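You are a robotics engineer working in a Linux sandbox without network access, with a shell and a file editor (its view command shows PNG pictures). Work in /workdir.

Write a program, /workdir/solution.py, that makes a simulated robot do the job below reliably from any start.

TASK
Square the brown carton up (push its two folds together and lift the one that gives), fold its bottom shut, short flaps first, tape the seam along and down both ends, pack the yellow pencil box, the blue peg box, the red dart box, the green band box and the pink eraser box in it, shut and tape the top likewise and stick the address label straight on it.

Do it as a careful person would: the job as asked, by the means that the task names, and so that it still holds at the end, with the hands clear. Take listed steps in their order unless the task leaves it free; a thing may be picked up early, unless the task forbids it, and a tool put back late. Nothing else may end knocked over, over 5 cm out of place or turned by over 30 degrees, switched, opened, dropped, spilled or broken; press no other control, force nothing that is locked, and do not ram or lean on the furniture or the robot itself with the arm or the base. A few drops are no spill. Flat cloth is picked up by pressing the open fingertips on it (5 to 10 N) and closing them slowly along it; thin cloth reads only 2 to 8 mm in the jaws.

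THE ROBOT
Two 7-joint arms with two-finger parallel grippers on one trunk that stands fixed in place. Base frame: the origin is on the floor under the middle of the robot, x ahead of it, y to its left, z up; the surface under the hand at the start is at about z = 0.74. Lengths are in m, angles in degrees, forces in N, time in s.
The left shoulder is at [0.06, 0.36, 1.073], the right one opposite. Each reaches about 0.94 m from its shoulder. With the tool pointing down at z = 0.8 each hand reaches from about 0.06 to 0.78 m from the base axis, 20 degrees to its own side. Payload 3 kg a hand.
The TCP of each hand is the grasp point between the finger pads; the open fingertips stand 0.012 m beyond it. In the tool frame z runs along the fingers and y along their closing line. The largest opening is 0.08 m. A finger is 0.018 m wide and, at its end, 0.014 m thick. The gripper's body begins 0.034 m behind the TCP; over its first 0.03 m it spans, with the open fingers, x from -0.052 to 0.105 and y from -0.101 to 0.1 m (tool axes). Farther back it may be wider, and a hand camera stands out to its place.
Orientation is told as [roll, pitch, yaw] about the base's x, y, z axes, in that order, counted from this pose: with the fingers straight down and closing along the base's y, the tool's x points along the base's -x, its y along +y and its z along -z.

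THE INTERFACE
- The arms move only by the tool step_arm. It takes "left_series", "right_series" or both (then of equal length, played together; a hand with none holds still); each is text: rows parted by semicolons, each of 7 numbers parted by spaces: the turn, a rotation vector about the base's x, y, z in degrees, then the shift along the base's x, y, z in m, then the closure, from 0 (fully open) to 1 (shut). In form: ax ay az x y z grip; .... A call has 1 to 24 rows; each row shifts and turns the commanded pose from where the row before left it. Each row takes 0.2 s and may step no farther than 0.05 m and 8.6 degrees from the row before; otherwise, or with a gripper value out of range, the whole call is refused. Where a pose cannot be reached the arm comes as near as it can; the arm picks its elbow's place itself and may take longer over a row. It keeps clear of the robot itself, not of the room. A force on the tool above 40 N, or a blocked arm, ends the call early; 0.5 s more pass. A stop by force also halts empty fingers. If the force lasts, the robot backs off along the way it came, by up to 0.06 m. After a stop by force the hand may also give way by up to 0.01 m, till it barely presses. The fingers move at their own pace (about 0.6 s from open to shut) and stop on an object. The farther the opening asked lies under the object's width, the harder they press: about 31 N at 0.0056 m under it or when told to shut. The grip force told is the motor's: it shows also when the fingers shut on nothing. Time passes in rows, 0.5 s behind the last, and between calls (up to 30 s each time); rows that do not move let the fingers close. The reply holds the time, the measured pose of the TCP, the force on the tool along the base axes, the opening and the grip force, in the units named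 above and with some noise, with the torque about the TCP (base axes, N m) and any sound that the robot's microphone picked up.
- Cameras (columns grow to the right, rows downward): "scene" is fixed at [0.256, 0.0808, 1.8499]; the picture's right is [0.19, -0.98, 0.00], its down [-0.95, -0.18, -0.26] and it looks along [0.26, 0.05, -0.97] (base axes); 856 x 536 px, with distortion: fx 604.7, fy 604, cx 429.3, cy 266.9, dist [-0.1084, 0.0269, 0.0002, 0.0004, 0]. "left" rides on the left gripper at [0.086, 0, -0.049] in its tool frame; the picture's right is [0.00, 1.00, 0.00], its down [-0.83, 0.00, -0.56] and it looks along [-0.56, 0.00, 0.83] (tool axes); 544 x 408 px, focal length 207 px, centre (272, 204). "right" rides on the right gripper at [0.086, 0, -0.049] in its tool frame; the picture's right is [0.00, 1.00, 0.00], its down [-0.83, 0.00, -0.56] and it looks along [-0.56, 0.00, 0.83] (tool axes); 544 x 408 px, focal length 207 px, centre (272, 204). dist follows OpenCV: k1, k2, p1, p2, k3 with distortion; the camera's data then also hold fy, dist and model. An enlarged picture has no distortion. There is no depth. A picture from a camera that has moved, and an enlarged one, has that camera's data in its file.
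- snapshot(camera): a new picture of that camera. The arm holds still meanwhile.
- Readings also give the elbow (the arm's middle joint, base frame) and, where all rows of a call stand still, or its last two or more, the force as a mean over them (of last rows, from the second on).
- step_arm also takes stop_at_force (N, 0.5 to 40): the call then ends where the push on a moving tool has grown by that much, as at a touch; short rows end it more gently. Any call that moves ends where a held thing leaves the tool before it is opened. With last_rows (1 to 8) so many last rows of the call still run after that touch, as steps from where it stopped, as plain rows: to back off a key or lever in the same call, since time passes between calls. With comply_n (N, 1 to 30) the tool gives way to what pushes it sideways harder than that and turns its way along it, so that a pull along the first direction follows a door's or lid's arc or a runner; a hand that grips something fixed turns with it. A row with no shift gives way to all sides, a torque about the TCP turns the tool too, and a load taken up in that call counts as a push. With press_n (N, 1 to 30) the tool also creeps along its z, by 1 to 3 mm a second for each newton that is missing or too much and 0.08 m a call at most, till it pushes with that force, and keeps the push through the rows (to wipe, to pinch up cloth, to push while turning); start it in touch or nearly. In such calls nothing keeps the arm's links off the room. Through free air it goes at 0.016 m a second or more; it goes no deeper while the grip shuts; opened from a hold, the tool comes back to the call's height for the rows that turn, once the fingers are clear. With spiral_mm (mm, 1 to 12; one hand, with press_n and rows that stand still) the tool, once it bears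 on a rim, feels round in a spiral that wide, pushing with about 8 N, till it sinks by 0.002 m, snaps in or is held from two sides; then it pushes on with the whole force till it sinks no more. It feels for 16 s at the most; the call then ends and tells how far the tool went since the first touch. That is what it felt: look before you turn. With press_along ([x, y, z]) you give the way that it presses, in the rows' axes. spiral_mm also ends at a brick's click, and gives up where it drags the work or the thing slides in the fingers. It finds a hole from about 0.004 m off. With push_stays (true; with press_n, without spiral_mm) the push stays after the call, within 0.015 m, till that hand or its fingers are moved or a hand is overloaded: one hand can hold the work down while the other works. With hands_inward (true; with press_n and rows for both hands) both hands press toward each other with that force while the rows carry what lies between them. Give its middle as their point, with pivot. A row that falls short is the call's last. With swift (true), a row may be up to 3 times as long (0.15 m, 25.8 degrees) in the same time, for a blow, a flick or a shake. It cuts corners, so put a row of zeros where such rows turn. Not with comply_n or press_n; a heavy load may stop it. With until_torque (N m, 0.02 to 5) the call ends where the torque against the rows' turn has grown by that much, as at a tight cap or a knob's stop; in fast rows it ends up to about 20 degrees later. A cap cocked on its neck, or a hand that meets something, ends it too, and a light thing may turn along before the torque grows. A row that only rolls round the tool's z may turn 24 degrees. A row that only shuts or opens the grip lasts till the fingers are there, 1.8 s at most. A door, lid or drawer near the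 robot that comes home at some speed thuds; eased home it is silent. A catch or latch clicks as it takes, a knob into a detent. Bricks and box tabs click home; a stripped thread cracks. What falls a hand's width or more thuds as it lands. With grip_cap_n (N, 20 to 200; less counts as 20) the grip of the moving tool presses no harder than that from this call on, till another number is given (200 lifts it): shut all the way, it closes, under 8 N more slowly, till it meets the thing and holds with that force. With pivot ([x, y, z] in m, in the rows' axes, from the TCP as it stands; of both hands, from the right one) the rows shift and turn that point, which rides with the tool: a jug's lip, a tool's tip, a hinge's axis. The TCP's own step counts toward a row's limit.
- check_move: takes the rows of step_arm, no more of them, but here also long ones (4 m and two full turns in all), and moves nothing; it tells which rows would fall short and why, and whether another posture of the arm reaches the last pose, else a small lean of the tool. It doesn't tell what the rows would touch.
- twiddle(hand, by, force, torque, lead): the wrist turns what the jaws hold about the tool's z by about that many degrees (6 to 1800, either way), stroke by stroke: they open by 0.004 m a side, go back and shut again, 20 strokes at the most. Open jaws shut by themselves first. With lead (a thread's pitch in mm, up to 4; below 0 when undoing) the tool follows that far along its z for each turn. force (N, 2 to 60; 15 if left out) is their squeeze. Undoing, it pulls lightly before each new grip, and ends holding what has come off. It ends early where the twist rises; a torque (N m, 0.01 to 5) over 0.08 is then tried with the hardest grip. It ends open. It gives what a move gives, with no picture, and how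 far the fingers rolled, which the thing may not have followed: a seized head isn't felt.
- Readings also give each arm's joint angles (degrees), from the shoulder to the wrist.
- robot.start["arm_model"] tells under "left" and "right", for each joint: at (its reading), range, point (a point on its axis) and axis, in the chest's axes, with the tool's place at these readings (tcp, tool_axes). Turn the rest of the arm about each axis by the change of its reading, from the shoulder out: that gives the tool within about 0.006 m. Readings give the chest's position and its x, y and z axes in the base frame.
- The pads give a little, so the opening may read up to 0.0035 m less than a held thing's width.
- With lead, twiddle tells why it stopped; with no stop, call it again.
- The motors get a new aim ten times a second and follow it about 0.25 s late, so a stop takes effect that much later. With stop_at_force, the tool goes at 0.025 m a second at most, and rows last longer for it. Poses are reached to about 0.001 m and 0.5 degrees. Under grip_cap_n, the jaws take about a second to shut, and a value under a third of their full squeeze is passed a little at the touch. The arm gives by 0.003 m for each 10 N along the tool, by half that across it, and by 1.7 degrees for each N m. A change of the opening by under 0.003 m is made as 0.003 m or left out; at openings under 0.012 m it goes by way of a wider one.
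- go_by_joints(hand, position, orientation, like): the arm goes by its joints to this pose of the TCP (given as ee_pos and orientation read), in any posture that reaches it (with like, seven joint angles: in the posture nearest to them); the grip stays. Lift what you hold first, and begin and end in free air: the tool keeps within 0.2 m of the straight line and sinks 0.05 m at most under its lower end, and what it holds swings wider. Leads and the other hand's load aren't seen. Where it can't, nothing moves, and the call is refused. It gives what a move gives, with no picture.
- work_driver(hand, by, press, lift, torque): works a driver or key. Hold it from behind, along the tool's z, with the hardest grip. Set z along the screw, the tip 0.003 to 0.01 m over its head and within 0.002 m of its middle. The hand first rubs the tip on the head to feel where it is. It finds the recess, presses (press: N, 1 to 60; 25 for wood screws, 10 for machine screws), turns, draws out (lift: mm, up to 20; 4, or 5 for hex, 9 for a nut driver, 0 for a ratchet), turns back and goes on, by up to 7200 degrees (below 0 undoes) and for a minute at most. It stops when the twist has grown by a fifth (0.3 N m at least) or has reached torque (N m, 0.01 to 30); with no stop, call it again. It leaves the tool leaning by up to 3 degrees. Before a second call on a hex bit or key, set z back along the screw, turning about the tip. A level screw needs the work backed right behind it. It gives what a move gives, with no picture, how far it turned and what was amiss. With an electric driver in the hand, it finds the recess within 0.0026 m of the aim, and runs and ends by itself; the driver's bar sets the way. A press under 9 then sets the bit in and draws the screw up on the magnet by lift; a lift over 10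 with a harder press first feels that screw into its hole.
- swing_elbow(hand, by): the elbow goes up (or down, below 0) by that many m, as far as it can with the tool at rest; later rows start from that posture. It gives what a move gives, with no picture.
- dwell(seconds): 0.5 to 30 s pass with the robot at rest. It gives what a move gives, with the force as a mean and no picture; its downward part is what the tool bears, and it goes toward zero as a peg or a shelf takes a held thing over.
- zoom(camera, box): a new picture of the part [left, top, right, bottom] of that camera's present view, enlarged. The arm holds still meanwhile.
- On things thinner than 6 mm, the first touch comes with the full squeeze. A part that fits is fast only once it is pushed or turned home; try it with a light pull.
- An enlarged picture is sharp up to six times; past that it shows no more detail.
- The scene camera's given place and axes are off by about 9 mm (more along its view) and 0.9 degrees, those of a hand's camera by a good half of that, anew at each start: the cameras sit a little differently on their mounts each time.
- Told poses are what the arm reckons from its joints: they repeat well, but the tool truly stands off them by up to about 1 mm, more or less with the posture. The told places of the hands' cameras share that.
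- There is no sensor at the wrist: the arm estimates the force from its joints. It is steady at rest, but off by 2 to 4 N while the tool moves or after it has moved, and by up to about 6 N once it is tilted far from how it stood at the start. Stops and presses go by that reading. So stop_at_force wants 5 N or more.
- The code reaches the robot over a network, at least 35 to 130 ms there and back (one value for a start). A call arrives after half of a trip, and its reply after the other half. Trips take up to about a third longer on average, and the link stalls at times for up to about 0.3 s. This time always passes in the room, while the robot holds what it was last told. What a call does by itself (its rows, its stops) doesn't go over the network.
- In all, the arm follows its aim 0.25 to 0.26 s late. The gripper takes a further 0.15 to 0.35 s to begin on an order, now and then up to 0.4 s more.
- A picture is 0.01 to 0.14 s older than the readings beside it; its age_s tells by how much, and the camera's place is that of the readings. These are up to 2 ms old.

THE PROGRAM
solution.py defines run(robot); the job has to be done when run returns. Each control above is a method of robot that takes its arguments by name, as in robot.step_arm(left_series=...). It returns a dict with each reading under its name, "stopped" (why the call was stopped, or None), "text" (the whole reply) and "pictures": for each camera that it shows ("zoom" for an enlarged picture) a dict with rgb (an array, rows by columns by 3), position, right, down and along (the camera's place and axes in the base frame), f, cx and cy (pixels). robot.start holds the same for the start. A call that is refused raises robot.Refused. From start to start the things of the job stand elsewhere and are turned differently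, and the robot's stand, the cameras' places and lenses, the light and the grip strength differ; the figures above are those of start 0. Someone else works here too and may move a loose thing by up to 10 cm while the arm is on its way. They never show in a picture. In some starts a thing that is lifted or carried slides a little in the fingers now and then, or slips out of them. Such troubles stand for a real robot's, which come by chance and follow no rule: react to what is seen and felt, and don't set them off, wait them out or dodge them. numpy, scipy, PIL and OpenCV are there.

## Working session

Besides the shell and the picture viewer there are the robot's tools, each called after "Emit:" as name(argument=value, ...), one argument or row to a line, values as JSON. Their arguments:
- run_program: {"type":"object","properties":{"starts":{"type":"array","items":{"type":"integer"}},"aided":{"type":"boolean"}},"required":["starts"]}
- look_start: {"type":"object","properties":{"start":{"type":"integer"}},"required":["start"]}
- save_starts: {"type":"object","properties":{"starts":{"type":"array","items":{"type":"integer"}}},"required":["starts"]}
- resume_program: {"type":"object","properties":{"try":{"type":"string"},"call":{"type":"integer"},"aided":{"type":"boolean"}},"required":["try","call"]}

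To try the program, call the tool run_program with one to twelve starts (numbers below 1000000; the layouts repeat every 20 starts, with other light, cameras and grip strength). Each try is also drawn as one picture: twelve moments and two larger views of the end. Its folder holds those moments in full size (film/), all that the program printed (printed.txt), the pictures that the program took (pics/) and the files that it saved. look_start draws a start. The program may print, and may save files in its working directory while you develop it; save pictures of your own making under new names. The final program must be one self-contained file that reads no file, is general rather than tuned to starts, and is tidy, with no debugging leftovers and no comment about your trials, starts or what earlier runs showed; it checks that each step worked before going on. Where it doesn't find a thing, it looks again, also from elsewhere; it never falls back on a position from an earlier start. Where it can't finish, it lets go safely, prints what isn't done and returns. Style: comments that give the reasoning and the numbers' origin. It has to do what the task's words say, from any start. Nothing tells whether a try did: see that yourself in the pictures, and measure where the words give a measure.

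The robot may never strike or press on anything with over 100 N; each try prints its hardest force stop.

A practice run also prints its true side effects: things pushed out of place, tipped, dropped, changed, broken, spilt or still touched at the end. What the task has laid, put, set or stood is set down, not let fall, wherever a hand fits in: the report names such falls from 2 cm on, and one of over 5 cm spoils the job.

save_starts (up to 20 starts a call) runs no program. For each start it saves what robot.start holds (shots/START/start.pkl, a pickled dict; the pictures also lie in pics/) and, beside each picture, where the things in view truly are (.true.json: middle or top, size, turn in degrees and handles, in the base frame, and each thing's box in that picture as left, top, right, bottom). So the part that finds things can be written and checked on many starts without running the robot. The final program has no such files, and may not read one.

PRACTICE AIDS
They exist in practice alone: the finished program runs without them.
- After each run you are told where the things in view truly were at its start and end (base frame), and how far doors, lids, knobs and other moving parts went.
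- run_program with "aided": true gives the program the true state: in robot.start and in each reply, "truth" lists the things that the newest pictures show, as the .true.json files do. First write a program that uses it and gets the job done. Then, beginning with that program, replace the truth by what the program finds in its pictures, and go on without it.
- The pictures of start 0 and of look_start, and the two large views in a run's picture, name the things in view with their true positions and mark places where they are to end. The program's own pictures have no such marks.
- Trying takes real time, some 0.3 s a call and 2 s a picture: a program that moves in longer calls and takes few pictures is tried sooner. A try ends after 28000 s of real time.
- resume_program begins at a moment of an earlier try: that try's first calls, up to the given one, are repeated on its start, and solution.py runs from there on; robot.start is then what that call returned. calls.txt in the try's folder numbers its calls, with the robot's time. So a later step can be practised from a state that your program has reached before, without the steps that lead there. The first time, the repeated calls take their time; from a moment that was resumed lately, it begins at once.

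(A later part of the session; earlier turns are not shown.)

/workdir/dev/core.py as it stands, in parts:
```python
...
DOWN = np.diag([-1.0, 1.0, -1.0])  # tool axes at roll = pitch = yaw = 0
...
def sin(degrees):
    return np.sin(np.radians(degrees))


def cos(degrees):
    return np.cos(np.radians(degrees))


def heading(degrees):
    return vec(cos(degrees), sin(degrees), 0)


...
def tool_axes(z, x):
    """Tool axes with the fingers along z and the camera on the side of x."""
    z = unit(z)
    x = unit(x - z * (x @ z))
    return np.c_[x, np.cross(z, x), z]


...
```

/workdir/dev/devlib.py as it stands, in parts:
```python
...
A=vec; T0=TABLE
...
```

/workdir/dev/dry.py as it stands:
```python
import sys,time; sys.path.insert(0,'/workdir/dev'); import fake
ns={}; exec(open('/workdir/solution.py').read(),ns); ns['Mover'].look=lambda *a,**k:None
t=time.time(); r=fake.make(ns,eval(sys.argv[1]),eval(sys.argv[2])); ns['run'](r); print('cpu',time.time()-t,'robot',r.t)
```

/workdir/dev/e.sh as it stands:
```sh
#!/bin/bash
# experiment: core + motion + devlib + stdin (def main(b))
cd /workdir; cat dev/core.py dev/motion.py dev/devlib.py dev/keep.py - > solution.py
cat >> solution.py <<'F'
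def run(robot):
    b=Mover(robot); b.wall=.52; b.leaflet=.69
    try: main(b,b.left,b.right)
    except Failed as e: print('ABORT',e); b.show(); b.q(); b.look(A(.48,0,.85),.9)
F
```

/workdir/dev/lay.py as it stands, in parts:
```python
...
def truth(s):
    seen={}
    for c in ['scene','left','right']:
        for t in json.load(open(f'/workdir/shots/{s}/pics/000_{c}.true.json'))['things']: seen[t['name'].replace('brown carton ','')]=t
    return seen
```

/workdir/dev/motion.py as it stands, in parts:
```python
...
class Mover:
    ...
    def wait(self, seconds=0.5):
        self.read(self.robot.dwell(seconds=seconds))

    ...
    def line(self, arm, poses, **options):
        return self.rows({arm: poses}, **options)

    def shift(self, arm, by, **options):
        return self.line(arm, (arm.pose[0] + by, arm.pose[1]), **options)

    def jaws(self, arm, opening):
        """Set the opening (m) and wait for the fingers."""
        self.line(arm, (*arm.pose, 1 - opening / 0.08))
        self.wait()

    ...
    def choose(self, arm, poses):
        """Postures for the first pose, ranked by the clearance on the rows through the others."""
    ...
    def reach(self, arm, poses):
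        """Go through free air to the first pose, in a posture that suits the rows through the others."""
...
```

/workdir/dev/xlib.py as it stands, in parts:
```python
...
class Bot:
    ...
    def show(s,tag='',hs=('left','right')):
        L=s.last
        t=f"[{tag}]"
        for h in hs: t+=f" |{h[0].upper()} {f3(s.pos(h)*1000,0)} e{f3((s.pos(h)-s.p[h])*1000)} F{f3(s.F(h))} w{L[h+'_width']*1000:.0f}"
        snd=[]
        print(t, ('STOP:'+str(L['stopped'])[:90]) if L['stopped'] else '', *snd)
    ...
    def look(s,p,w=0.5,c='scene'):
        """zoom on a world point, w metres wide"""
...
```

Emit:
resume_program(
  try="057_start8",
  call=172,
  aided=true,
)

```text
start 8: the program ran to its end; ended at 281 s after 34 calls; force stops 0; side effects: none; picture: runs/058_start8/film.png
truly, at the start (base frame, m): brown carton middle [0.478, 0.02, 0.742], turned -90.0 degrees; yellow pencil box middle [0.41, 0.441, 0.754], turned 4.0 degrees; brown carton inside top [0.438, 0.02, 0.813], turned -90.0 degrees; blue peg box middle [0.413, 0.356, 0.76], turned 4.0 degrees; red dart box middle [0.422, 0.272, 0.755], turned 4.0 degrees; green band box middle [0.521, 0.415, 0.761], turned 4.0 degrees; pink eraser box middle [0.528, 0.315, 0.757], turned 4.0 degrees; address label middle [0.522, -0.485, 0.815], turned -90.0 degrees; brown carton back top flap middle [0.559, -0.12, 0.751], turned to 0.0 degrees (shut 90.0, open 0.0); brown carton front top flap middle [0.559, 0.02, 0.742], turned to 0.0 degrees (shut 90.0, open 0.0); brown carton left top flap middle [0.555, 0.05, 0.748], turned to 0.0 degrees (shut 90.0, open 0.0); brown carton back wall middle [0.478, -0.12, 0.751], turned to 178.0 degrees (shut 90.0, open 0.0); brown carton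 left wall middle [0.478, 0.05, 0.748], turned to 2.0 degrees (shut 90.0, open 0.0); carton leaflet middle [0.788, -0.055, 0.873], turned -90.0 degrees; brown carton back bottom flap middle [0.397, -0.12, 0.751], turned to 0.0 degrees (shut 90.0, open 0.0); brown carton front bottom flap middle [0.397, 0.02, 0.742], turned to 0.0 degrees (shut 90.0, open 0.0)
truly, at the end (base frame, m): brown carton middle [0.478, 0.028, 0.787], turned 0.0 degrees; yellow pencil box middle [0.41, 0.441, 0.754], turned 4.0 degrees; brown carton inside top [0.478, -0.043, 0.748], turned 0.0 degrees; blue peg box middle [0.413, 0.356, 0.76], turned 4.0 degrees; red dart box middle [0.481, 0.01, 0.758], turned 0.0 degrees; green band box middle [0.521, 0.415, 0.761], turned 4.0 degrees; pink eraser box middle [0.528, 0.315, 0.757], turned 4.0 degrees; address label middle [0.522, -0.485, 0.815], turned -90.0 degrees; brown carton front top flap middle [0.478, 0.029, 0.869], turned to -1.2 degrees (shut 90.0, open 0.0); brown carton right top flap middle [0.58, -0.043, 0.865], turned to 0.4 degrees (shut 90.0, open 0.0); brown carton left top flap middle [0.377, -0.043, 0.865], turned to 0.1 degrees (shut 90.0, open 0.0); brown carton back top flap middle [0.479, -0.116, 0.869], turned to -1.1 degrees (shut 90.0, open 0.0); red tape gun middle [0.505, -0.324, 0.769], turned 0.0 degrees; brown carton front bottom flap middle [0.478, -0.007, 0.742], turned to 90.2 degrees (shut 90.0, open 0.0); brown carton right wall middle [0.58, -0.044, 0.787], turned to 89.6 degrees (shut 90.0, open 0.0); brown carton left wall middle [0.377, -0.043, 0.787], turned to 89.6 degrees (shut 90.0, open 0.0)
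truly, parts that move: brown carton back top flap turns from 90 (shut) to 0 (open) degrees: 0 at the start, -1.2 to 0.6 on the way, -1.1 at the end; brown carton front top flap turns from 90 (shut) to 0 (open) degrees: 0 at the start, -9.7 to 1.7 on the way, -1.2 at the end; brown carton left top flap turns from 90 (shut) to 0 (open) degrees: 0 at the start, 0 to 0.1 on the way, 0.1 at the end; brown carton back wall turns from 90 (shut) to 0 (open) degrees: 178 at the start, 90.4 to 178 on the way, 90.4 at the end; brown carton left wall turns from 90 (shut) to 0 (open) degrees: 2 at the start, 2 to 89.6 on the way, 89.6 at the end; brown carton back bottom flap turns from 90 (shut) to 0 (open) degrees: 0 at the start, 0 to 90.1 on the way, 90 at the end; brown carton front bottom flap turns from 90 (shut) to 0 (open) degrees: 0 at the start, 0 to 90.3 on the way, 90.2 at the end; brown carton right bottom flap turns from 90 (shut) to 0 (open) degrees: 90 at the start, 89.9 to 90 on the way, 89.9 at the end
   q (-6,-23,21,158,12,44,9) (8,-31,1,152,1,59,9)
[got] |L (422,272,766) e(0.2,0.3,-0.2) F(1.7,0.4,1.3) w32.6
    {} [[0.479, 0.123, 0.787], 0.0, 90]
[dropped] |L (479,21,875) e(0.1,0.3,-0.5) F(0.9,-0.2,0.1) w49.6 thud
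    {} [[0.479, 0.113, 0.787], 0.0, 90]
[('yellow pencil box', [0.41, 0.441, 0.754]), ('blue peg box', [0.413, 0.356, 0.76]), ('red dart box', [0.48, 0.022, 0.758]), ('green band box', [0.521, 0.415, 0.761]), ('pink eraser box', [0.528, 0.315, 0.757])]
[0] |L (479,117,916) e(0.1,-0.4,2.4) F(-1.2,-1.5,8.3) w0.0
    {} [[0.479, 0.113, 0.787], 0.0, 90]
[10] |L (479,128,915) e(0.0,-0.9,2.9) F(-1.4,-1.7,9.0) w0.0
    {} [[0.479, 0.116, 0.787], 0.0, 87]
[20] |L (479,141,912) e(0.2,-0.2,3.0) F(-0.7,-0.7,11.6) w0.0
    {} [[0.479, 0.12, 0.787], 0.0, 82]
[35] |L (479,158,908) e(0.3,0.4,5.4) F(-4.4,2.3,16.9) w0.0
    {} [[0.479, 0.125, 0.785], 0.0, 76]
[50] |L (479,171,890) e(0.1,0.1,-0.4) F(2.2,-0.8,2.0) w0.0
    {} [[0.479, 0.103, 0.779], 0.0, 57]
[70] |L (479,183,870) e(-0.1,0.0,-0.3) F(1.1,-0.6,0.3) w0.0
    {} [[0.479, 0.096, 0.773], 0.0, 45]
[90] |L (480,187,847) e(0.6,0.2,0.5) F(0.6,0.7,4.0) w0.0
    {'front t': -9.7} [[0.479, 0.085, 0.77], 0.0, 39]
    {} [[0.478, 0.028, 0.787], 0.0, 90]
```

```bash
cd /workdir
dev/e.sh <<'E'
def main(b,L,Rr):
    p=A(.522,-.485,.815)
    b.shift(L,Z*.1); b.reach(L,(A(.42,.3,1.05),DOWN))
    b.jaws(Rr,.08)
    for pos,z,x in((A(.50,-.485,.98),A(-.3,0,-1),-X),(A(.36,-.485,.88),A(.5,0,-1),-X),(A(.47,-.36,.86),A(0,-.5,-1),Y)):
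        b.reach(Rr,(pos,tool_axes(z,x))); b.look(p,.3,'right'); print(b.truth.get('address label'))
    print(b.truth.keys()); b.look(A(.788,-.055,.873),.45)
E
```

```text
(no output)
```

Emit:
resume_program(
  try="057_start8",
  call=172,
  aided=true,
)

```text
start 8: the program ran to its end; ended at 272 s after 15 calls; force stops 0; side effects: none; picture: runs/059_start8/film.png
truly, at the start (base frame, m): brown carton middle [0.478, 0.02, 0.742], turned -90.0 degrees; yellow pencil box middle [0.41, 0.441, 0.754], turned 4.0 degrees; brown carton inside top [0.438, 0.02, 0.813], turned -90.0 degrees; blue peg box middle [0.413, 0.356, 0.76], turned 4.0 degrees; red dart box middle [0.422, 0.272, 0.755], turned 4.0 degrees; green band box middle [0.521, 0.415, 0.761], turned 4.0 degrees; pink eraser box middle [0.528, 0.315, 0.757], turned 4.0 degrees; address label middle [0.522, -0.485, 0.815], turned -90.0 degrees; brown carton back top flap middle [0.559, -0.12, 0.751], turned to 0.0 degrees (shut 90.0, open 0.0); brown carton front top flap middle [0.559, 0.02, 0.742], turned to 0.0 degrees (shut 90.0, open 0.0); brown carton left top flap middle [0.555, 0.05, 0.748], turned to 0.0 degrees (shut 90.0, open 0.0); brown carton back wall middle [0.478, -0.12, 0.751], turned to 178.0 degrees (shut 90.0, open 0.0); brown carton left wall middle [0.478, 0.05, 0.748], turned to 2.0 degrees (shut 90.0, open 0.0); carton leaflet middle [0.788, -0.055, 0.873], turned -90.0 degrees; brown carton back bottom flap middle [0.397, -0.12, 0.751], turned to 0.0 degrees (shut 90.0, open 0.0); brown carton front bottom flap middle [0.397, 0.02, 0.742], turned to 0.0 degrees (shut 90.0, open 0.0)
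truly, at the end (base frame, m): brown carton middle [0.479, 0.123, 0.787], turned 0.0 degrees; yellow pencil box middle [0.41, 0.441, 0.754], turned 4.0 degrees; brown carton inside top [0.479, 0.051, 0.748], turned 0.0 degrees; red dart box middle [0.422, 0.272, 0.755], turned 4.0 degrees; address label middle [0.522, -0.485, 0.815], turned -90.0 degrees; red tape gun middle [0.505, -0.324, 0.769], turned 0.0 degrees; label feeder middle [0.548, -0.485, 0.777], turned -90.0 degrees; brown carton front top flap middle [0.479, 0.122, 0.869], turned to 1.1 degrees (shut 90.0, open 0.0); brown carton left top flap middle [0.378, 0.051, 0.865], turned to 0.1 degrees (shut 90.0, open 0.0); grey stock tray middle [0.463, 0.36, 0.746], turned 4.0 degrees; brown carton back top flap middle [0.48, -0.021, 0.869], turned to -0.4 degrees (shut 90.0, open 0.0); brown carton back wall middle [0.48, -0.021, 0.787], turned to 90.4 degrees (shut 90.0, open 0.0); brown carton right top flap middle [0.581, 0.051, 0.865], turned to 0.4 degrees (shut 90.0, open 0.0); brown carton left wall middle [0.378, 0.051, 0.787], turned to 89.6 degrees (shut 90.0, open 0.0); brown carton front bottom flap middle [0.479, 0.087, 0.742], turned to 90.2 degrees (shut 90.0, open 0.0); orange t-shirt middle [0.794, -0.544, 0.776], its own corners (two of the hem, then the upper outer ends) [[0.799, -0.623, 0.745], [0.79, -0.551, 0.745], [0.892, -0.494, 0.745], [0.717, -0.598, 0.745]], the middle of its top edge [0.817, -0.46, 0.749], 20% lying open
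truly, parts that move: brown carton back top flap turns from 90 (shut) to 0 (open) degrees: 0 at the start, -0.4 to 0 on the way, -0.4 at the end; brown carton front top flap turns from 90 (shut) to 0 (open) degrees: 0 at the start, 0 to 1.1 on the way, 1.1 at the end; brown carton left top flap turns from 90 (shut) to 0 (open) degrees: 0 at the start, 0 to 0.1 on the way, 0.1 at the end; brown carton back wall turns from 90 (shut) to 0 (open) degrees: 178 at the start, 90.4 to 178 on the way, 90.4 at the end; brown carton left wall turns from 90 (shut) to 0 (open) degrees: 2 at the start, 2 to 89.6 on the way, 89.6 at the end; brown carton back bottom flap turns from 90 (shut) to 0 (open) degrees: 0 at the start, 0 to 90.1 on the way, 90.1 at the end; brown carton front bottom flap turns from 90 (shut) to 0 (open) degrees: 0 at the start, 0 to 90.2 on the way, 90.2 at the end; brown carton right top flap turns from 90 (shut) to 0 (open) degrees: 0.4 at the start, 0.4 to 0.4 on the way, 0.4 at the end
  !way right (62,1,-76,130,-3,66,-13) (53,1,-67,130,-3,66,-13)
    {} [[0.479, 0.123, 0.787], 0.0, 90]
{'name': 'address label', 'centre': [0.522, -0.485, 0.815], 'size': [0.076, 0.114, 0.0], 'yaw': -90.0, 'tilt': 0, 'foot_top_z': [0.814, 0.816]}
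  !way right (42,-15,-62,157,147,-6,-171) (39,-14,-58,158,141,-5,-162)
    {} [[0.479, 0.123, 0.787], 0.0, 90]
{'name': 'address label', 'centre': [0.522, -0.485, 0.815], 'size': [0.076, 0.114, 0.0], 'yaw': -90.0, 'tilt': 0, 'foot_top_z': [0.814, 0.816]}
    {} [[0.479, 0.123, 0.787], 0.0, 90]
{'name': 'address label', 'centre': [0.522, -0.485, 0.815], 'size': [0.076, 0.114, 0.0], 'yaw': -90.0, 'tilt': 0, 'foot_top_z': [0.814, 0.816]}
dict_keys(['brown carton', 'yellow pencil box', 'inside', 'blue peg box', 'red dart box', 'green band box', 'pink eraser box', 'address label', 'red tape gun', 'label feeder', 'front top flap', 'left top flap', 'grey stock tray', 'back top flap', 'back wall', 'right top flap'])
    {} [[0.479, 0.123, 0.787], 0.0, 90]
```

```bash
cd /workdir && python3 dev/mont.py last 3 640 -5:
```

```text
/workdir/runs/059_start8 5 (1920, 960)
```

View /workdir/pics/m.png

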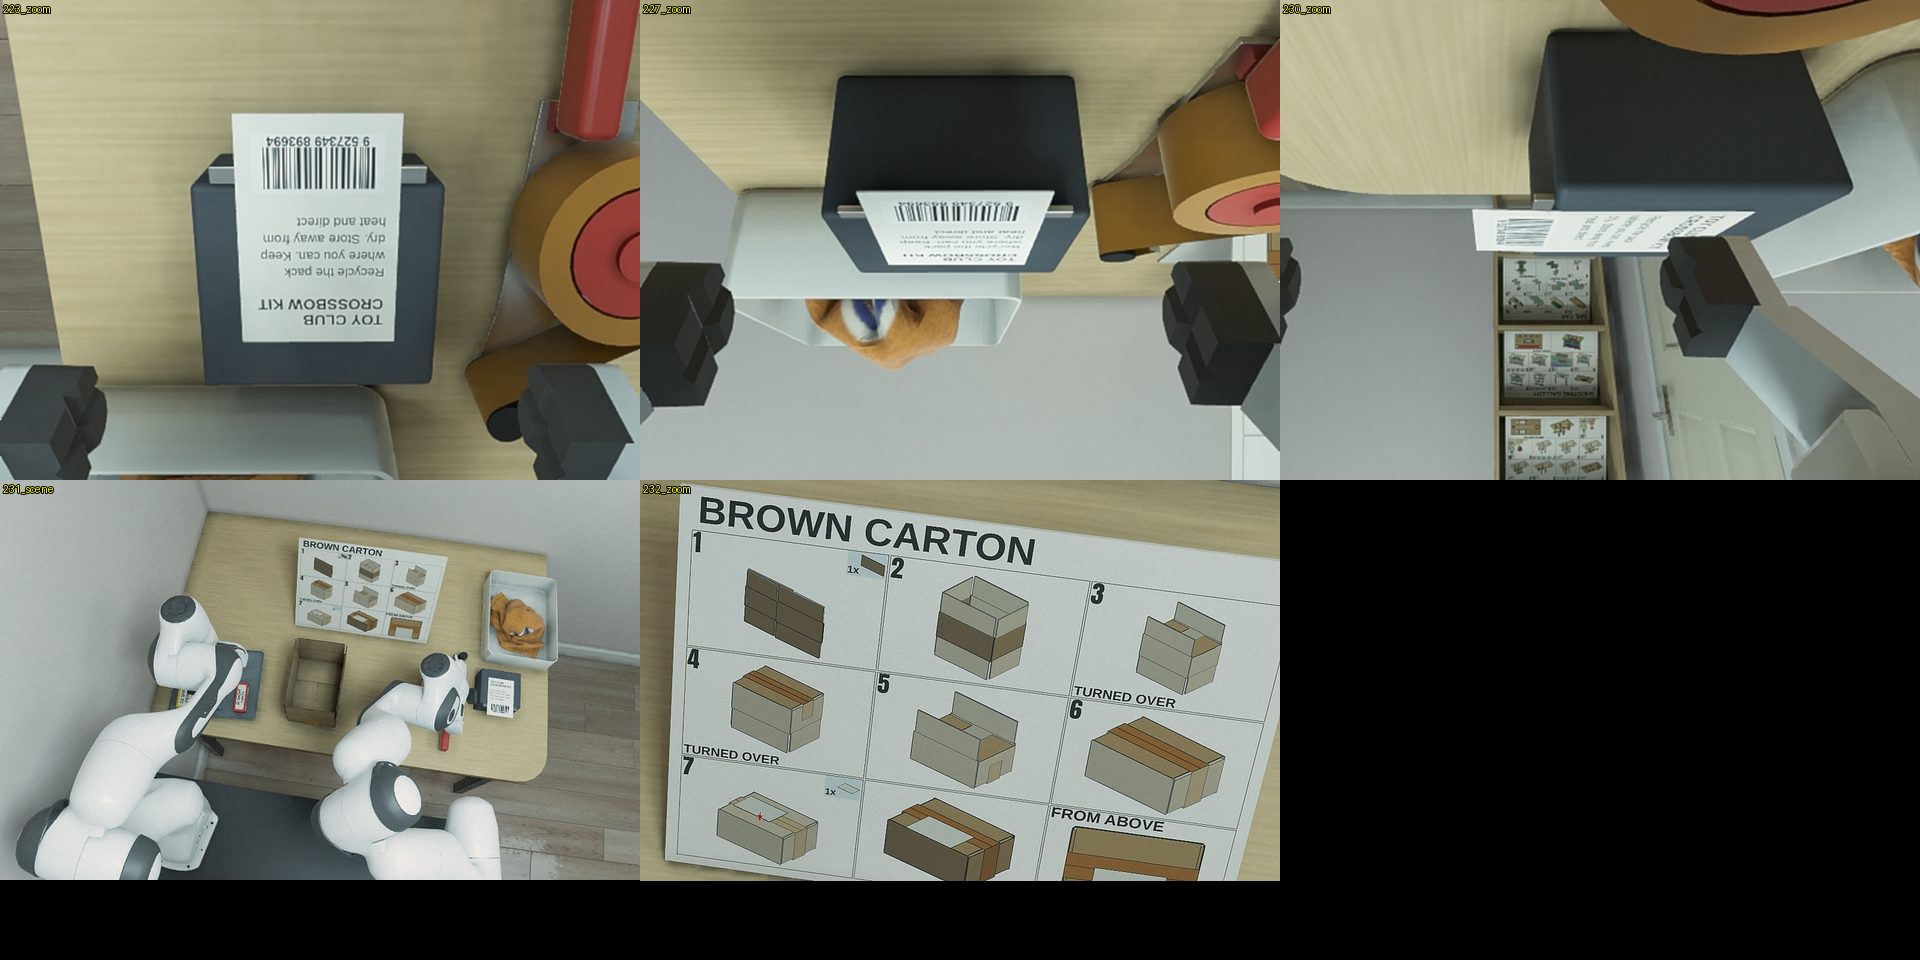

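```bash
cd /workdir && dev/e.sh <<'E'
def main(b,L,Rr):
    b.look(A(.74,-.14,.80),.22)
    p=A(.465,-.485,.815); a=X; c=A(.468,.069,.9045); s=heading(176); n=np.cross(Z,s)
    b.blocks['carton']=(c-A(.11,.08,.2),c+A(.11,.08,0))
    def H(a,t,k): return tool_axes(a*cos(t)-Z*sin(t),k*np.cross(Z,a))
    g=p+a*.004+Z*.002
    best=max((1,-1),key=lambda k:b.choose(Rr,[(g-a*.04+Z*.05,H(a,38,k)),(g,H(a,38,k)),(g+Z*.15,H(a,38,k))])[1].max(initial=-9)); k=best; R=H(a,38,k); print(k)
    b.jaws(Rr,.03); b.reach(Rr,[(g-a*.04+Z*.05,R),(g,R),(g+Z*.15,R)]); b.q()
    b.line(Rr,[(g-R@Z*.03,R),(g,R)],step=.015); b.show('at',Rr); b.look(p,.2,'right'); b.jaws(Rr,0); b.show('pinch',Rr); b.look(p,.2,'right')
    for d in(.02,.05,.09,.14):
        b.line(Rr,(g+Z*d+a*d*.2,R),step=.01); b.show(d,Rr); b.look(p+a*.05+Z*d,.25,'right'); print(b.truth.get('address label'))
    b.look(p,.4)
E
python3 dev/dry.py "[5,-31,4,153,2,59,-83]" "[-7,-6,10,150,2,44,2]" 2>&1 | head
```

```text
1
   q (5,-31,4,153,2,59,-83) (-10,-3,-12,162,148,33,-77)
[at] |R (469,-485,817) e(-0.0,-0.0,0.0) F(0.0,0.0,0.0) w30.0
[pinch] |R (469,-485,817) e(-0.0,0.0,0.0) F(0.0,0.0,0.0) w0.0
[0.02] |R (473,-485,837) e(-0.0,0.0,0.0) F(0.0,0.0,0.0) w0.0
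Traceback (most recent call last):
  File "/workdir/dev/dry.py", line 3, in <module>
    t=time.time(); r=fake.make(ns,eval(sys.argv[1]),eval(sys.argv[2])); ns['run'](r); print('cpu',time.time()-t,'robot',r.t)
                                                                        ~~~~~~~~~^^^
  File "<string>", line 457, in run
```

Emit:
resume_program(
  try="050_start8",
  call=148,
  aided=true,
)

```text
start 8: the program ran to its end; ended at 227 s after 20 calls; force stops 0; side effects: kit label is still touched; picture: runs/060_start8/film.png
truly, at the start (base frame, m): brown carton middle [0.478, 0.02, 0.742], turned -90.0 degrees; yellow pencil box middle [0.41, 0.441, 0.754], turned 4.0 degrees; brown carton inside top [0.438, 0.02, 0.813], turned -90.0 degrees; blue peg box middle [0.413, 0.356, 0.76], turned 4.0 degrees; red dart box middle [0.422, 0.272, 0.755], turned 4.0 degrees; green band box middle [0.521, 0.415, 0.761], turned 4.0 degrees; pink eraser box middle [0.528, 0.315, 0.757], turned 4.0 degrees; address label middle [0.522, -0.485, 0.815], turned -90.0 degrees; brown carton back top flap middle [0.559, -0.12, 0.751], turned to 0.0 degrees (shut 90.0, open 0.0); brown carton front top flap middle [0.559, 0.02, 0.742], turned to 0.0 degrees (shut 90.0, open 0.0); brown carton left top flap middle [0.555, 0.05, 0.748], turned to 0.0 degrees (shut 90.0, open 0.0); brown carton back wall middle [0.478, -0.12, 0.751], turned to 178.0 degrees (shut 90.0, open 0.0); brown carton left wall middle [0.478, 0.05, 0.748], turned to 2.0 degrees (shut 90.0, open 0.0); carton leaflet middle [0.788, -0.055, 0.873], turned -90.0 degrees; brown carton back bottom flap middle [0.397, -0.12, 0.751], turned to 0.0 degrees (shut 90.0, open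 0.0); brown carton front bottom flap middle [0.397, 0.02, 0.742], turned to 0.0 degrees (shut 90.0, open 0.0)
truly, at the end (base frame, m): brown carton middle [0.473, 0.14, 0.856], turned 176.0 degrees; yellow pencil box middle [0.41, 0.441, 0.754], turned 4.0 degrees; brown carton inside top [0.468, 0.069, 0.896], turned 176.0 degrees; blue peg box middle [0.413, 0.356, 0.76], turned 4.0 degrees; red dart box middle [0.422, 0.272, 0.755], turned 4.0 degrees; green band box middle [0.521, 0.415, 0.761], turned 4.0 degrees; pink eraser box middle [0.528, 0.315, 0.757], turned 4.0 degrees; address label middle [0.534, -0.485, 0.917], turned -90.0 degrees; label feeder middle [0.548, -0.485, 0.777], turned -90.0 degrees; brown carton front bottom flap middle [0.47, 0.105, 0.902], turned to 90.3 degrees (shut 90.0, open 0.0); red tape gun middle [0.505, -0.324, 0.769], turned 0.0 degrees; brown carton right bottom flap middle [0.402, 0.073, 0.898], turned to 90.0 degrees (shut 90.0, open 0.0); brown carton right wall middle [0.366, 0.075, 0.856], turned to 89.6 degrees (shut 90.0, open 0.0); brown carton left bottom flap middle [0.534, 0.064, 0.898], turned to 90.0 degrees (shut 90.0, open 0.0); brown carton back bottom flap middle [0.465, 0.032, 0.902], turned to 90.1 degrees (shut 90.0, open 0.0); grey stock tray middle [0.463, 0.36, 0.746], turned 4.0 degrees
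truly, parts that move: brown carton back top flap turns from 90 (shut) to 0 (open) degrees: 0 at the start, 0 to 0 on the way, 0 at the end; brown carton front top flap turns from 90 (shut) to 0 (open) degrees: 0 at the start, 0 to 0 on the way, 0 at the end; brown carton left top flap turns from 90 (shut) to 0 (open) degrees: 0 at the start, 0 to 0 on the way, 0 at the end; brown carton back wall turns from 90 (shut) to 0 (open) degrees: 178 at the start, 178 to 178 on the way, 178 at the end; brown carton left wall turns from 90 (shut) to 0 (open) degrees: 2 at the start, 2 to 2 on the way, 2 at the end; brown carton back bottom flap turns from 90 (shut) to 0 (open) degrees: 0 at the start, 0 to 90.1 on the way, 90.1 at the end; brown carton front bottom flap turns from 90 (shut) to 0 (open) degrees: 0 at the start, 0 to 90.3 on the way, 90.3 at the end; brown carton right bottom flap turns from 90 (shut) to 0 (open) degrees: 90 at the start, 90 to 90 on the way, 90 at the end
    {} [[0.473, 0.14, 0.856], 176.0, 90]
1
   q (6,-32,4,153,2,59,-82) (-14,-3,-9,162,148,34,-77)
[at] |R (469,-484,817) e(0.1,0.6,0.2) F(-1.5,-0.3,0.3) w29.9
    {} [[0.473, 0.14, 0.856], 176.0, 90]
[pinch] |R (470,-484,823) e(0.7,0.6,5.7) F(-4.6,-0.1,15.8) w7.7
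    {} [[0.473, 0.14, 0.856], 176.0, 90]
[0.02] |R (475,-484,838) e(1.7,0.6,0.8) F(2.9,-1.0,0.3) w0.3
    {} [[0.473, 0.14, 0.856], 176.0, 90]
{'name': 'address label', 'centre': [0.526, -0.485, 0.827], 'size': [0.076, 0.114, 0.0], 'yaw': -90.0, 'tilt': 0, 'foot_top_z': [0.815, 0.839]}
[0.05] |R (479,-485,866) e(-0.2,0.3,-0.6) F(-0.6,-0.6,-0.3) w0.3
    {} [[0.473, 0.14, 0.856], 176.0, 90]
{'name': 'address label', 'centre': [0.527, -0.485, 0.841], 'size': [0.076, 0.114, 0.0], 'yaw': -90.0, 'tilt': 28, 'foot_top_z': [0.815, 0.868]}
[0.09] |R (487,-484,907) e(-0.3,0.5,0.2) F(-2.7,-1.1,-1.8) w0.3
    {} [[0.473, 0.14, 0.856], 176.0, 90]
{'name': 'address label', 'centre': [0.523, -0.485, 0.867], 'size': [0.076, 0.114, 0.0], 'yaw': -90.0, 'tilt': 50, 'foot_top_z': [0.826, 0.909]}
[0.14] |R (497,-484,957) e(0.2,0.6,0.1) F(-1.3,1.4,-0.2) w0.3
    {} [[0.473, 0.14, 0.856], 176.0, 90]
{'name': 'address label', 'centre': [0.534, -0.485, 0.917], 'size': [0.076, 0.114, 0.0], 'yaw': -90.0, 'tilt': 49, 'foot_top_z': [0.876, 0.958]}
    {} [[0.473, 0.14, 0.856], 176.0, 90]
```

```bash
cd /workdir && sed -i "s/ns\['Mover'\].look=lambda \*a,\*\*k:None/ns['Mover'].look=lambda *a,**k:None; ns['Mover'].truth={}/" dev/dry.py; python3 dev/mont.py last 4 450 -8:
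```

```text
/workdir/runs/060_start8 8 (1800, 674)
```

View /workdir/pics/m.png

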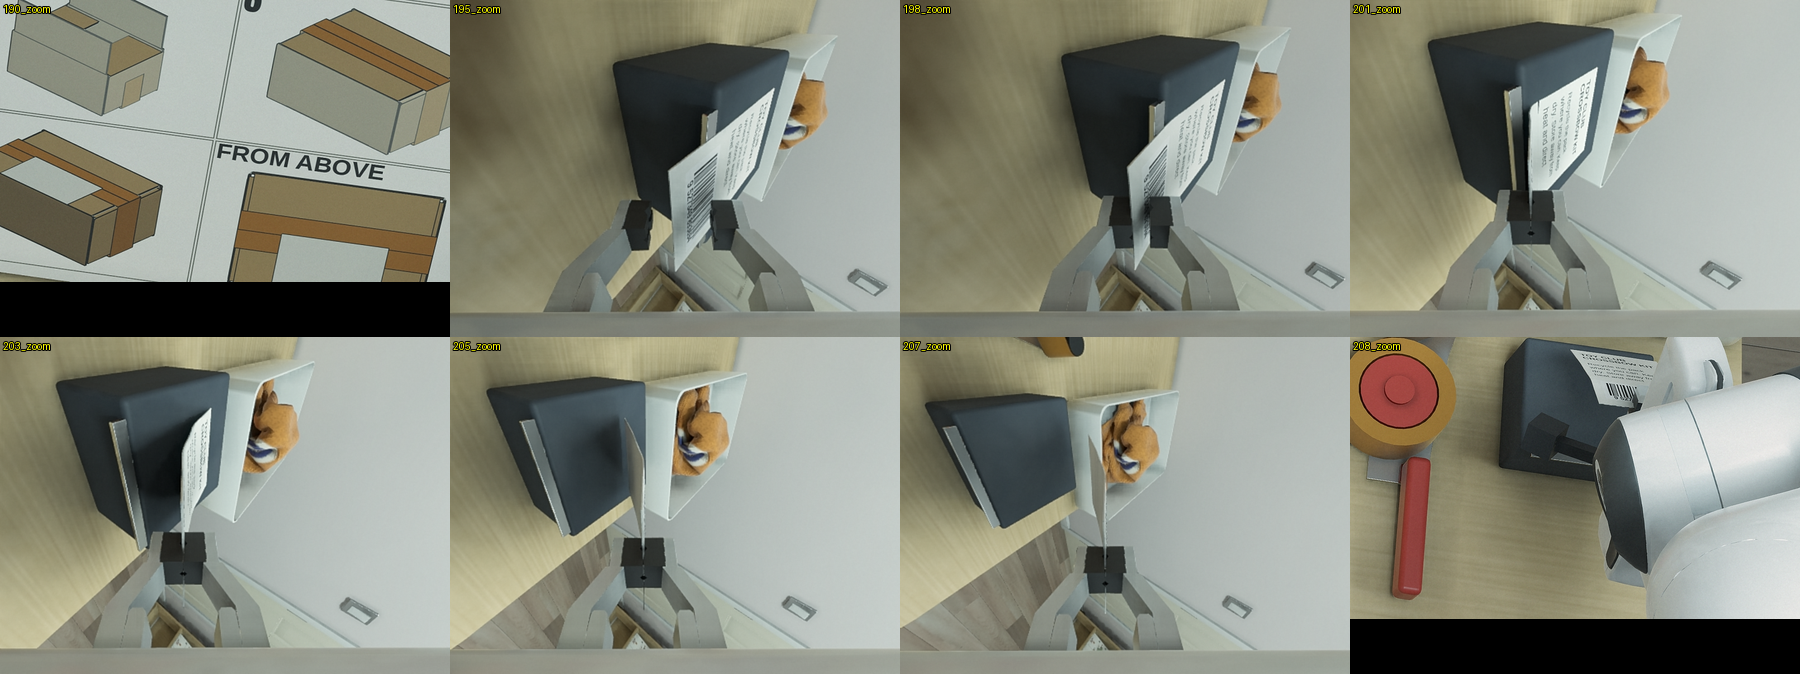

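```bash
cd /workdir
dev/e.sh <<'E'
def main(b,L,Rr):
    c=A(.468,.069,.9045); s=heading(176); n=np.cross(Z,s); a=-s
    b.blocks['carton']=(c-A(.11,.08,.2),c+A(.11,.08,0))
    def H(a,t,k): return tool_axes(a*cos(t)-Z*sin(t),k*np.cross(Z,a))
    R=H(a,38,1); F=c+a*.057+n*.02
    def P(e,r=.098): return F-a*r*cos(e)+Z*r*sin(e)-R@Z*.012,R
    way=[P(e) for e in(50,42,34,26,18,12,8.5)]
    b.reach(Rr,[(way[0][0]+Z*.05,R)]+way); b.q()
    def rep(t): b.show(t,Rr); b.look(c+Z*.02,.25,'right'); print(b.truth.get('address label'))
    b.line(Rr,way[0],step=.02); rep(50); b.line(Rr,way[1:4],step=.01); rep(26); b.line(Rr,way[4:],step=.01); rep(8)
    b.line(Rr,(Rr.pose[0]+Z*.005,R,.85)); b.wait(); rep('open'); b.shift(Rr,s*.03,step=.005); rep('back'); b.shift(Rr,s*.02+Z*.05); rep('up'); b.look(c,.3)
E
```

```text
(no output)
```

Emit:
resume_program(
  try="060_start8",
  call=168,
  aided=true,
)

```text
start 8: the program ran to its end; ended at 248 s after 18 calls; force stops 0; side effects: kit label is still touched; picture: runs/061_start8/film.png
truly, at the start (base frame, m): brown carton middle [0.478, 0.02, 0.742], turned -90.0 degrees; yellow pencil box middle [0.41, 0.441, 0.754], turned 4.0 degrees; brown carton inside top [0.438, 0.02, 0.813], turned -90.0 degrees; blue peg box middle [0.413, 0.356, 0.76], turned 4.0 degrees; red dart box middle [0.422, 0.272, 0.755], turned 4.0 degrees; green band box middle [0.521, 0.415, 0.761], turned 4.0 degrees; pink eraser box middle [0.528, 0.315, 0.757], turned 4.0 degrees; address label middle [0.522, -0.485, 0.815], turned -90.0 degrees; brown carton back top flap middle [0.559, -0.12, 0.751], turned to 0.0 degrees (shut 90.0, open 0.0); brown carton front top flap middle [0.559, 0.02, 0.742], turned to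 0.0 degrees (shut 90.0, open 0.0); brown carton left top flap middle [0.555, 0.05, 0.748], turned to 0.0 degrees (shut 90.0, open 0.0); brown carton back wall middle [0.478, -0.12, 0.751], turned to 178.0 degrees (shut 90.0, open 0.0); brown carton left wall middle [0.478, 0.05, 0.748], turned to 2.0 degrees (shut 90.0, open 0.0); carton leaflet middle [0.788, -0.055, 0.873], turned -90.0 degrees; brown carton back bottom flap middle [0.397, -0.12, 0.751], turned to 0.0 degrees (shut 90.0, open 0.0); brown carton front bottom flap middle [0.397, 0.02, 0.742], turned to 0.0 degrees (shut 90.0, open 0.0)
truly, at the end (base frame, m): brown carton middle [0.398, 0.14, 0.856], turned 167.0 degrees; yellow pencil box middle [0.41, 0.441, 0.754], turned 4.0 degrees; brown carton inside top [0.382, 0.07, 0.896], turned 167.0 degrees; blue peg box middle [0.413, 0.356, 0.76], turned 4.0 degrees; red dart box middle [0.422, 0.272, 0.755], turned 4.0 degrees; green band box middle [0.521, 0.415, 0.761], turned 4.0 degrees; pink eraser box middle [0.528, 0.315, 0.757], turned 4.0 degrees; address label middle [0.41, 0.045, 0.94], turned -101.0 degrees; brown carton back bottom flap middle [0.374, 0.035, 0.902], turned to 90.1 degrees (shut 90.0, open 0.0); brown carton front bottom flap middle [0.39, 0.106, 0.902], turned to 90.2 degrees (shut 90.0, open 0.0); brown carton right bottom flap middle [0.318, 0.085, 0.898], turned to 89.9 degrees (shut 90.0, open 0.0); brown carton left bottom flap middle [0.447, 0.056, 0.898], turned to 89.9 degrees (shut 90.0, open 0.0); brown carton back wall middle [0.366, 0.0, 0.856], turned to 90.4 degrees (shut 90.0, open 0.0); brown carton right wall middle [0.283, 0.093, 0.856], turned to 89.6 degrees (shut 90.0, open 0.0); brown carton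 left wall middle [0.481, 0.048, 0.856], turned to 89.6 degrees (shut 90.0, open 0.0); brown carton back top flap middle [0.366, 0.001, 0.775], turned to 0.2 degrees (shut 90.0, open 0.0)
truly, parts that move: brown carton back top flap turns from 90 (shut) to 0 (open) degrees: 0 at the start, 0 to 0.6 on the way, 0.2 at the end; brown carton front top flap turns from 90 (shut) to 0 (open) degrees: 0 at the start, 0 to 0 on the way, 0 at the end; brown carton left top flap turns from 90 (shut) to 0 (open) degrees: 0 at the start, 0 to 0 on the way, 0 at the end; brown carton back wall turns from 90 (shut) to 0 (open) degrees: 178 at the start, 90.4 to 178 on the way, 90.4 at the end; brown carton left wall turns from 90 (shut) to 0 (open) degrees: 2 at the start, 2 to 89.6 on the way, 89.6 at the end; brown carton back bottom flap turns from 90 (shut) to 0 (open) degrees: 0 at the start, 0 to 90.1 on the way, 90.1 at the end; brown carton front bottom flap turns from 90 (shut) to 0 (open) degrees: 0 at the start, 0 to 90.3 on the way, 90.2 at the end; brown carton right bottom flap turns from 90 (shut) to 0 (open) degrees: 90 at the start, 89.9 to 90 on the way, 89.9 at the end
   q (6,-32,4,153,2,59,-82) (-26,-4,79,133,-72,41,-156)
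[50] |R (451,50,987) e(-0.4,0.2,0.2) F(-1.2,0.1,0.1) w0.3
    {} [[0.473, 0.14, 0.856], 176.0, 90]
{'name': 'address label', 'centre': [0.488, 0.046, 0.947], 'size': [0.076, 0.114, 0.0], 'yaw': -94.0, 'tilt': 50, 'foot_top_z': [0.905, 0.988]}
[26] |R (426,52,955) e(0.3,-0.3,0.5) F(-1.4,1.5,-0.6) w0.3
    {} [[0.473, 0.14, 0.856], 176.0, 90]
{'name': 'address label', 'centre': [0.475, 0.047, 0.93], 'size': [0.076, 0.114, 0.0], 'yaw': -94.0, 'tilt': 27, 'foot_top_z': [0.904, 0.956]}
[8] |R (417,53,927) e(0.1,0.2,0.4) F(-0.7,-0.5,1.0) w0.3
    {} [[0.471, 0.141, 0.856], 176.0, 90]
{'name': 'address label', 'centre': [0.469, 0.048, 0.916], 'size': [0.076, 0.114, 0.0], 'yaw': -94.0, 'tilt': 0, 'foot_top_z': [0.904, 0.928]}
[open] |R (417,53,932) e(-0.3,0.1,0.6) F(-2.5,0.7,-0.2) w12.2
    {} [[0.47, 0.14, 0.856], 176.0, 90]
{'name': 'address label', 'centre': [0.467, 0.048, 0.916], 'size': [0.076, 0.114, 0.0], 'yaw': -94.0, 'tilt': 12, 'foot_top_z': [0.904, 0.928]}
[back] |R (388,54,932) e(0.1,-0.4,0.7) F(-1.1,0.1,-1.5) w12.2
    {} [[0.441, 0.142, 0.856], 176.0, 90]
{'name': 'address label', 'centre': [0.437, 0.049, 0.916], 'size': [0.076, 0.114, 0.0], 'yaw': -94.0, 'tilt': 13, 'foot_top_z': [0.904, 0.928]}
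[up] |R (367,56,981) e(-0.7,0.0,-0.1) F(-3.1,0.2,-1.2) w12.2
    {} [[0.398, 0.14, 0.856], 167.0, 90]
{'name': 'address label', 'centre': [0.41, 0.046, 0.94], 'size': [0.076, 0.114, 0.0], 'yaw': -101.0, 'tilt': 40, 'foot_top_z': [0.904, 0.977]}
    {} [[0.398, 0.14, 0.856], 167.0, 90]
```

```bash
cd /workdir && python3 dev/mont.py last 4 450 -8:
```

```text
/workdir/runs/061_start8 8 (1800, 674)
```

View /workdir/pics/m.png

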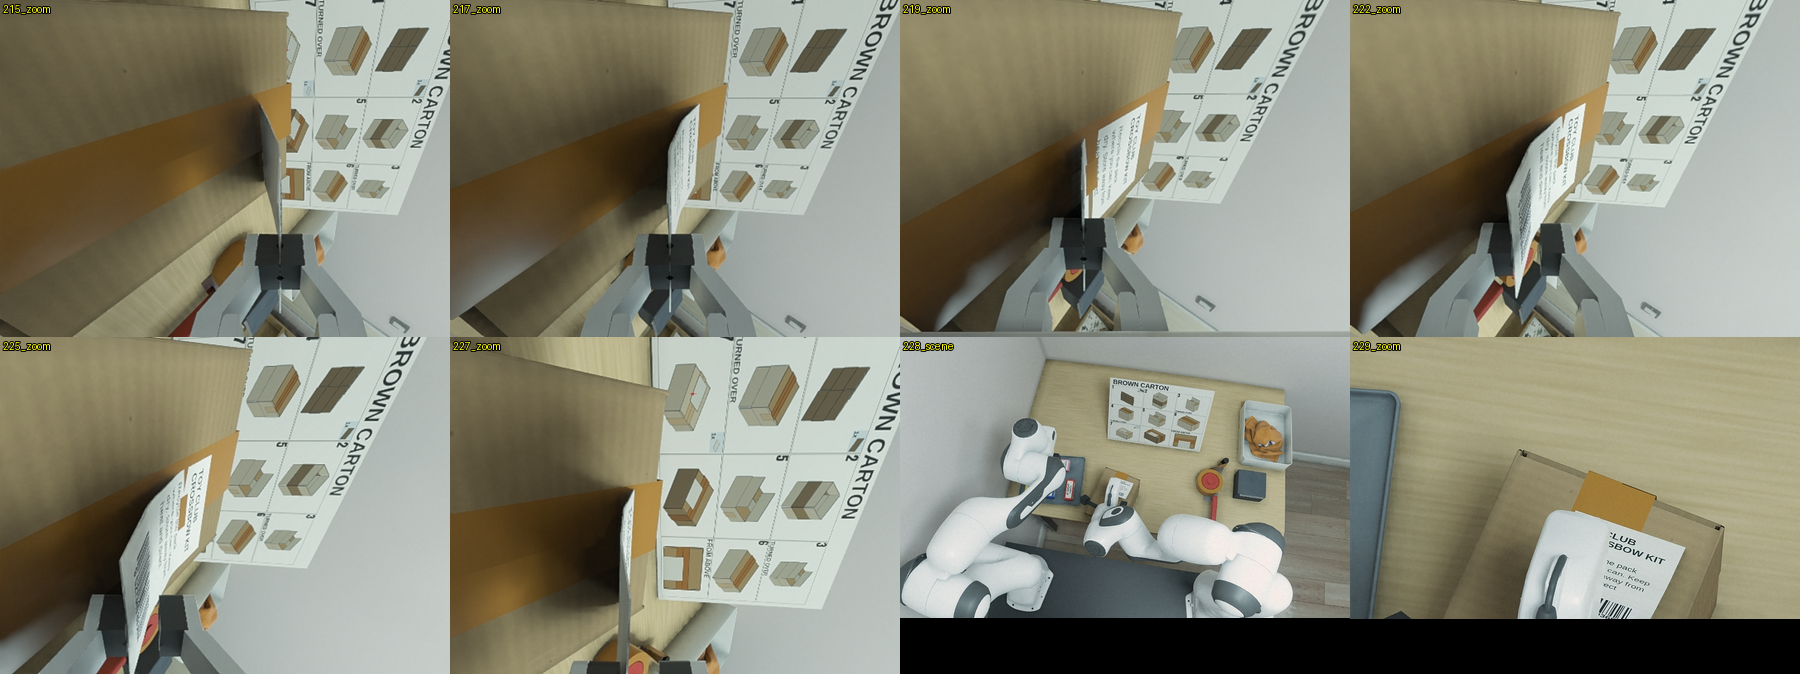

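```bash
cd /workdir && dev/e.sh <<'E'
def main(b,L,Rr):
    c=A(.468,.069,.9045); s=heading(176); n=np.cross(Z,s); a=-s
    b.blocks['carton']=(c-A(.11,.08,.2),c+A(.11,.08,0))
    def H(a,t,k): return tool_axes(a*cos(t)-Z*sin(t),k*np.cross(Z,a))
    R=H(a,38,1); F=c+a*.057+n*.02
    def P(e,r=.098): return F-a*r*cos(e)+Z*r*sin(e)-R@Z*.012,R
    way=[P(e) for e in(50,42,34,26,18,12,8.5)]
    b.reach(Rr,[(way[0][0]+Z*.05,R)]+way); b.q()
    def rep(t): b.show(t); b.look(c+Z*.02,.25,'right'); t=b.truth.get('address label'); print('     ',t and [t[k] for k in('centre','yaw','tilt','foot_top_z')])
    b.line(Rr,way,step=.012); rep(8)
    Q=tool_axes(-Z*cos(12)+s*sin(12),a); W=lambda ds,dz:(c+n*.02+s*ds+Z*dz-Q@A(.009,0,.012),Q,.8)
    b.reach(L,[W(-.035,.06),W(-.035,0),W(.05,0)]); b.q(); b.line(L,W(-.035,.01)); b.line(L,W(-.035,-.003),step=.005); rep('pinned')
    b.line(Rr,(Rr.pose[0]+Z*.005,R,.85)); b.wait(); rep('open')
    for i in range(3): b.shift(Rr,s*.008,step=.003); rep('back')
    b.shift(Rr,s*.03+Z*.03+n*.05); rep('up'); b.shift(Rr,n*.1+Z*.05)
    b.line(L,W(.06,-.003),step=.008); b.show('wiped',L); b.line(L,W(.06,.08)); b.look(c,.25,'left'); print(b.truth.get('address label')); b.look(c,.3)
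E
python3 dev/dry.py "[6,-32,4,153,2,59,-82]" "[-14,-3,-9,162,148,34,-77]" 2>&1 | grep -v None | cut -c1-120
```

```text
   q (6,-32,4,153,2,59,-82) (-29,-5,82,133,-71,39,-157)
[8] |L (417,297,1050) e(0.0,0.0,0.0) F(0.0,0.0,0.0) w0.0 |R (417,52,926) e(-0.0,0.0,0.0) F(0.0,0.0,0.0) w0.0
  !plan left (-1.71,-1.71,-1.71) (28,10,6,119,6,62,-153)
ABORT the left arm finds no clear way to [0.5  0.05 0.98]
[] |L (417,297,1050) e(0.0,0.0,0.0) F(0.0,0.0,0.0) w0.0 |R (417,52,926) e(-0.0,0.0,0.0) F(0.0,0.0,0.0) w0.0
   q (6,-32,4,153,2,59,-82) (-56,-26,110,137,-68,23,-142)
cpu 0.17004895210266113 robot 9.649430461309503
```

```bash
cd /workdir && sed -i 's/b.reach(L,\[W(-.035,.06),W(-.035,0),W(.05,0)\])/b.reach(L,[W(-.035,.06),W(-.035,0)])/' solution.py && python3 dev/dry.py "[6,-32,4,153,2,59,-82]" "[-14,-3,-9,162,148,34,-77]" 2>&1 | grep -v None | cut -c1-120
```

```text
   q (6,-32,4,153,2,59,-82) (-29,-5,82,133,-71,39,-157)
[8] |L (417,297,1050) e(0.0,0.0,0.0) F(0.0,0.0,0.0) w0.0 |R (417,52,926) e(-0.0,0.0,0.0) F(0.0,0.0,0.0) w0.0
  !plan left (-0.42,-0.42,-0.42) (28,10,6,119,6,62,-153)
ABORT the left arm finds no clear way to [0.5  0.05 0.98]
[] |L (417,297,1050) e(0.0,0.0,0.0) F(0.0,0.0,0.0) w0.0 |R (417,52,926) e(-0.0,0.0,0.0) F(0.0,0.0,0.0) w0.0
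   q (6,-32,4,153,2,59,-82) (-56,-26,110,137,-68,23,-142)
cpu 0.16569256782531738 robot 9.649430461309503
```

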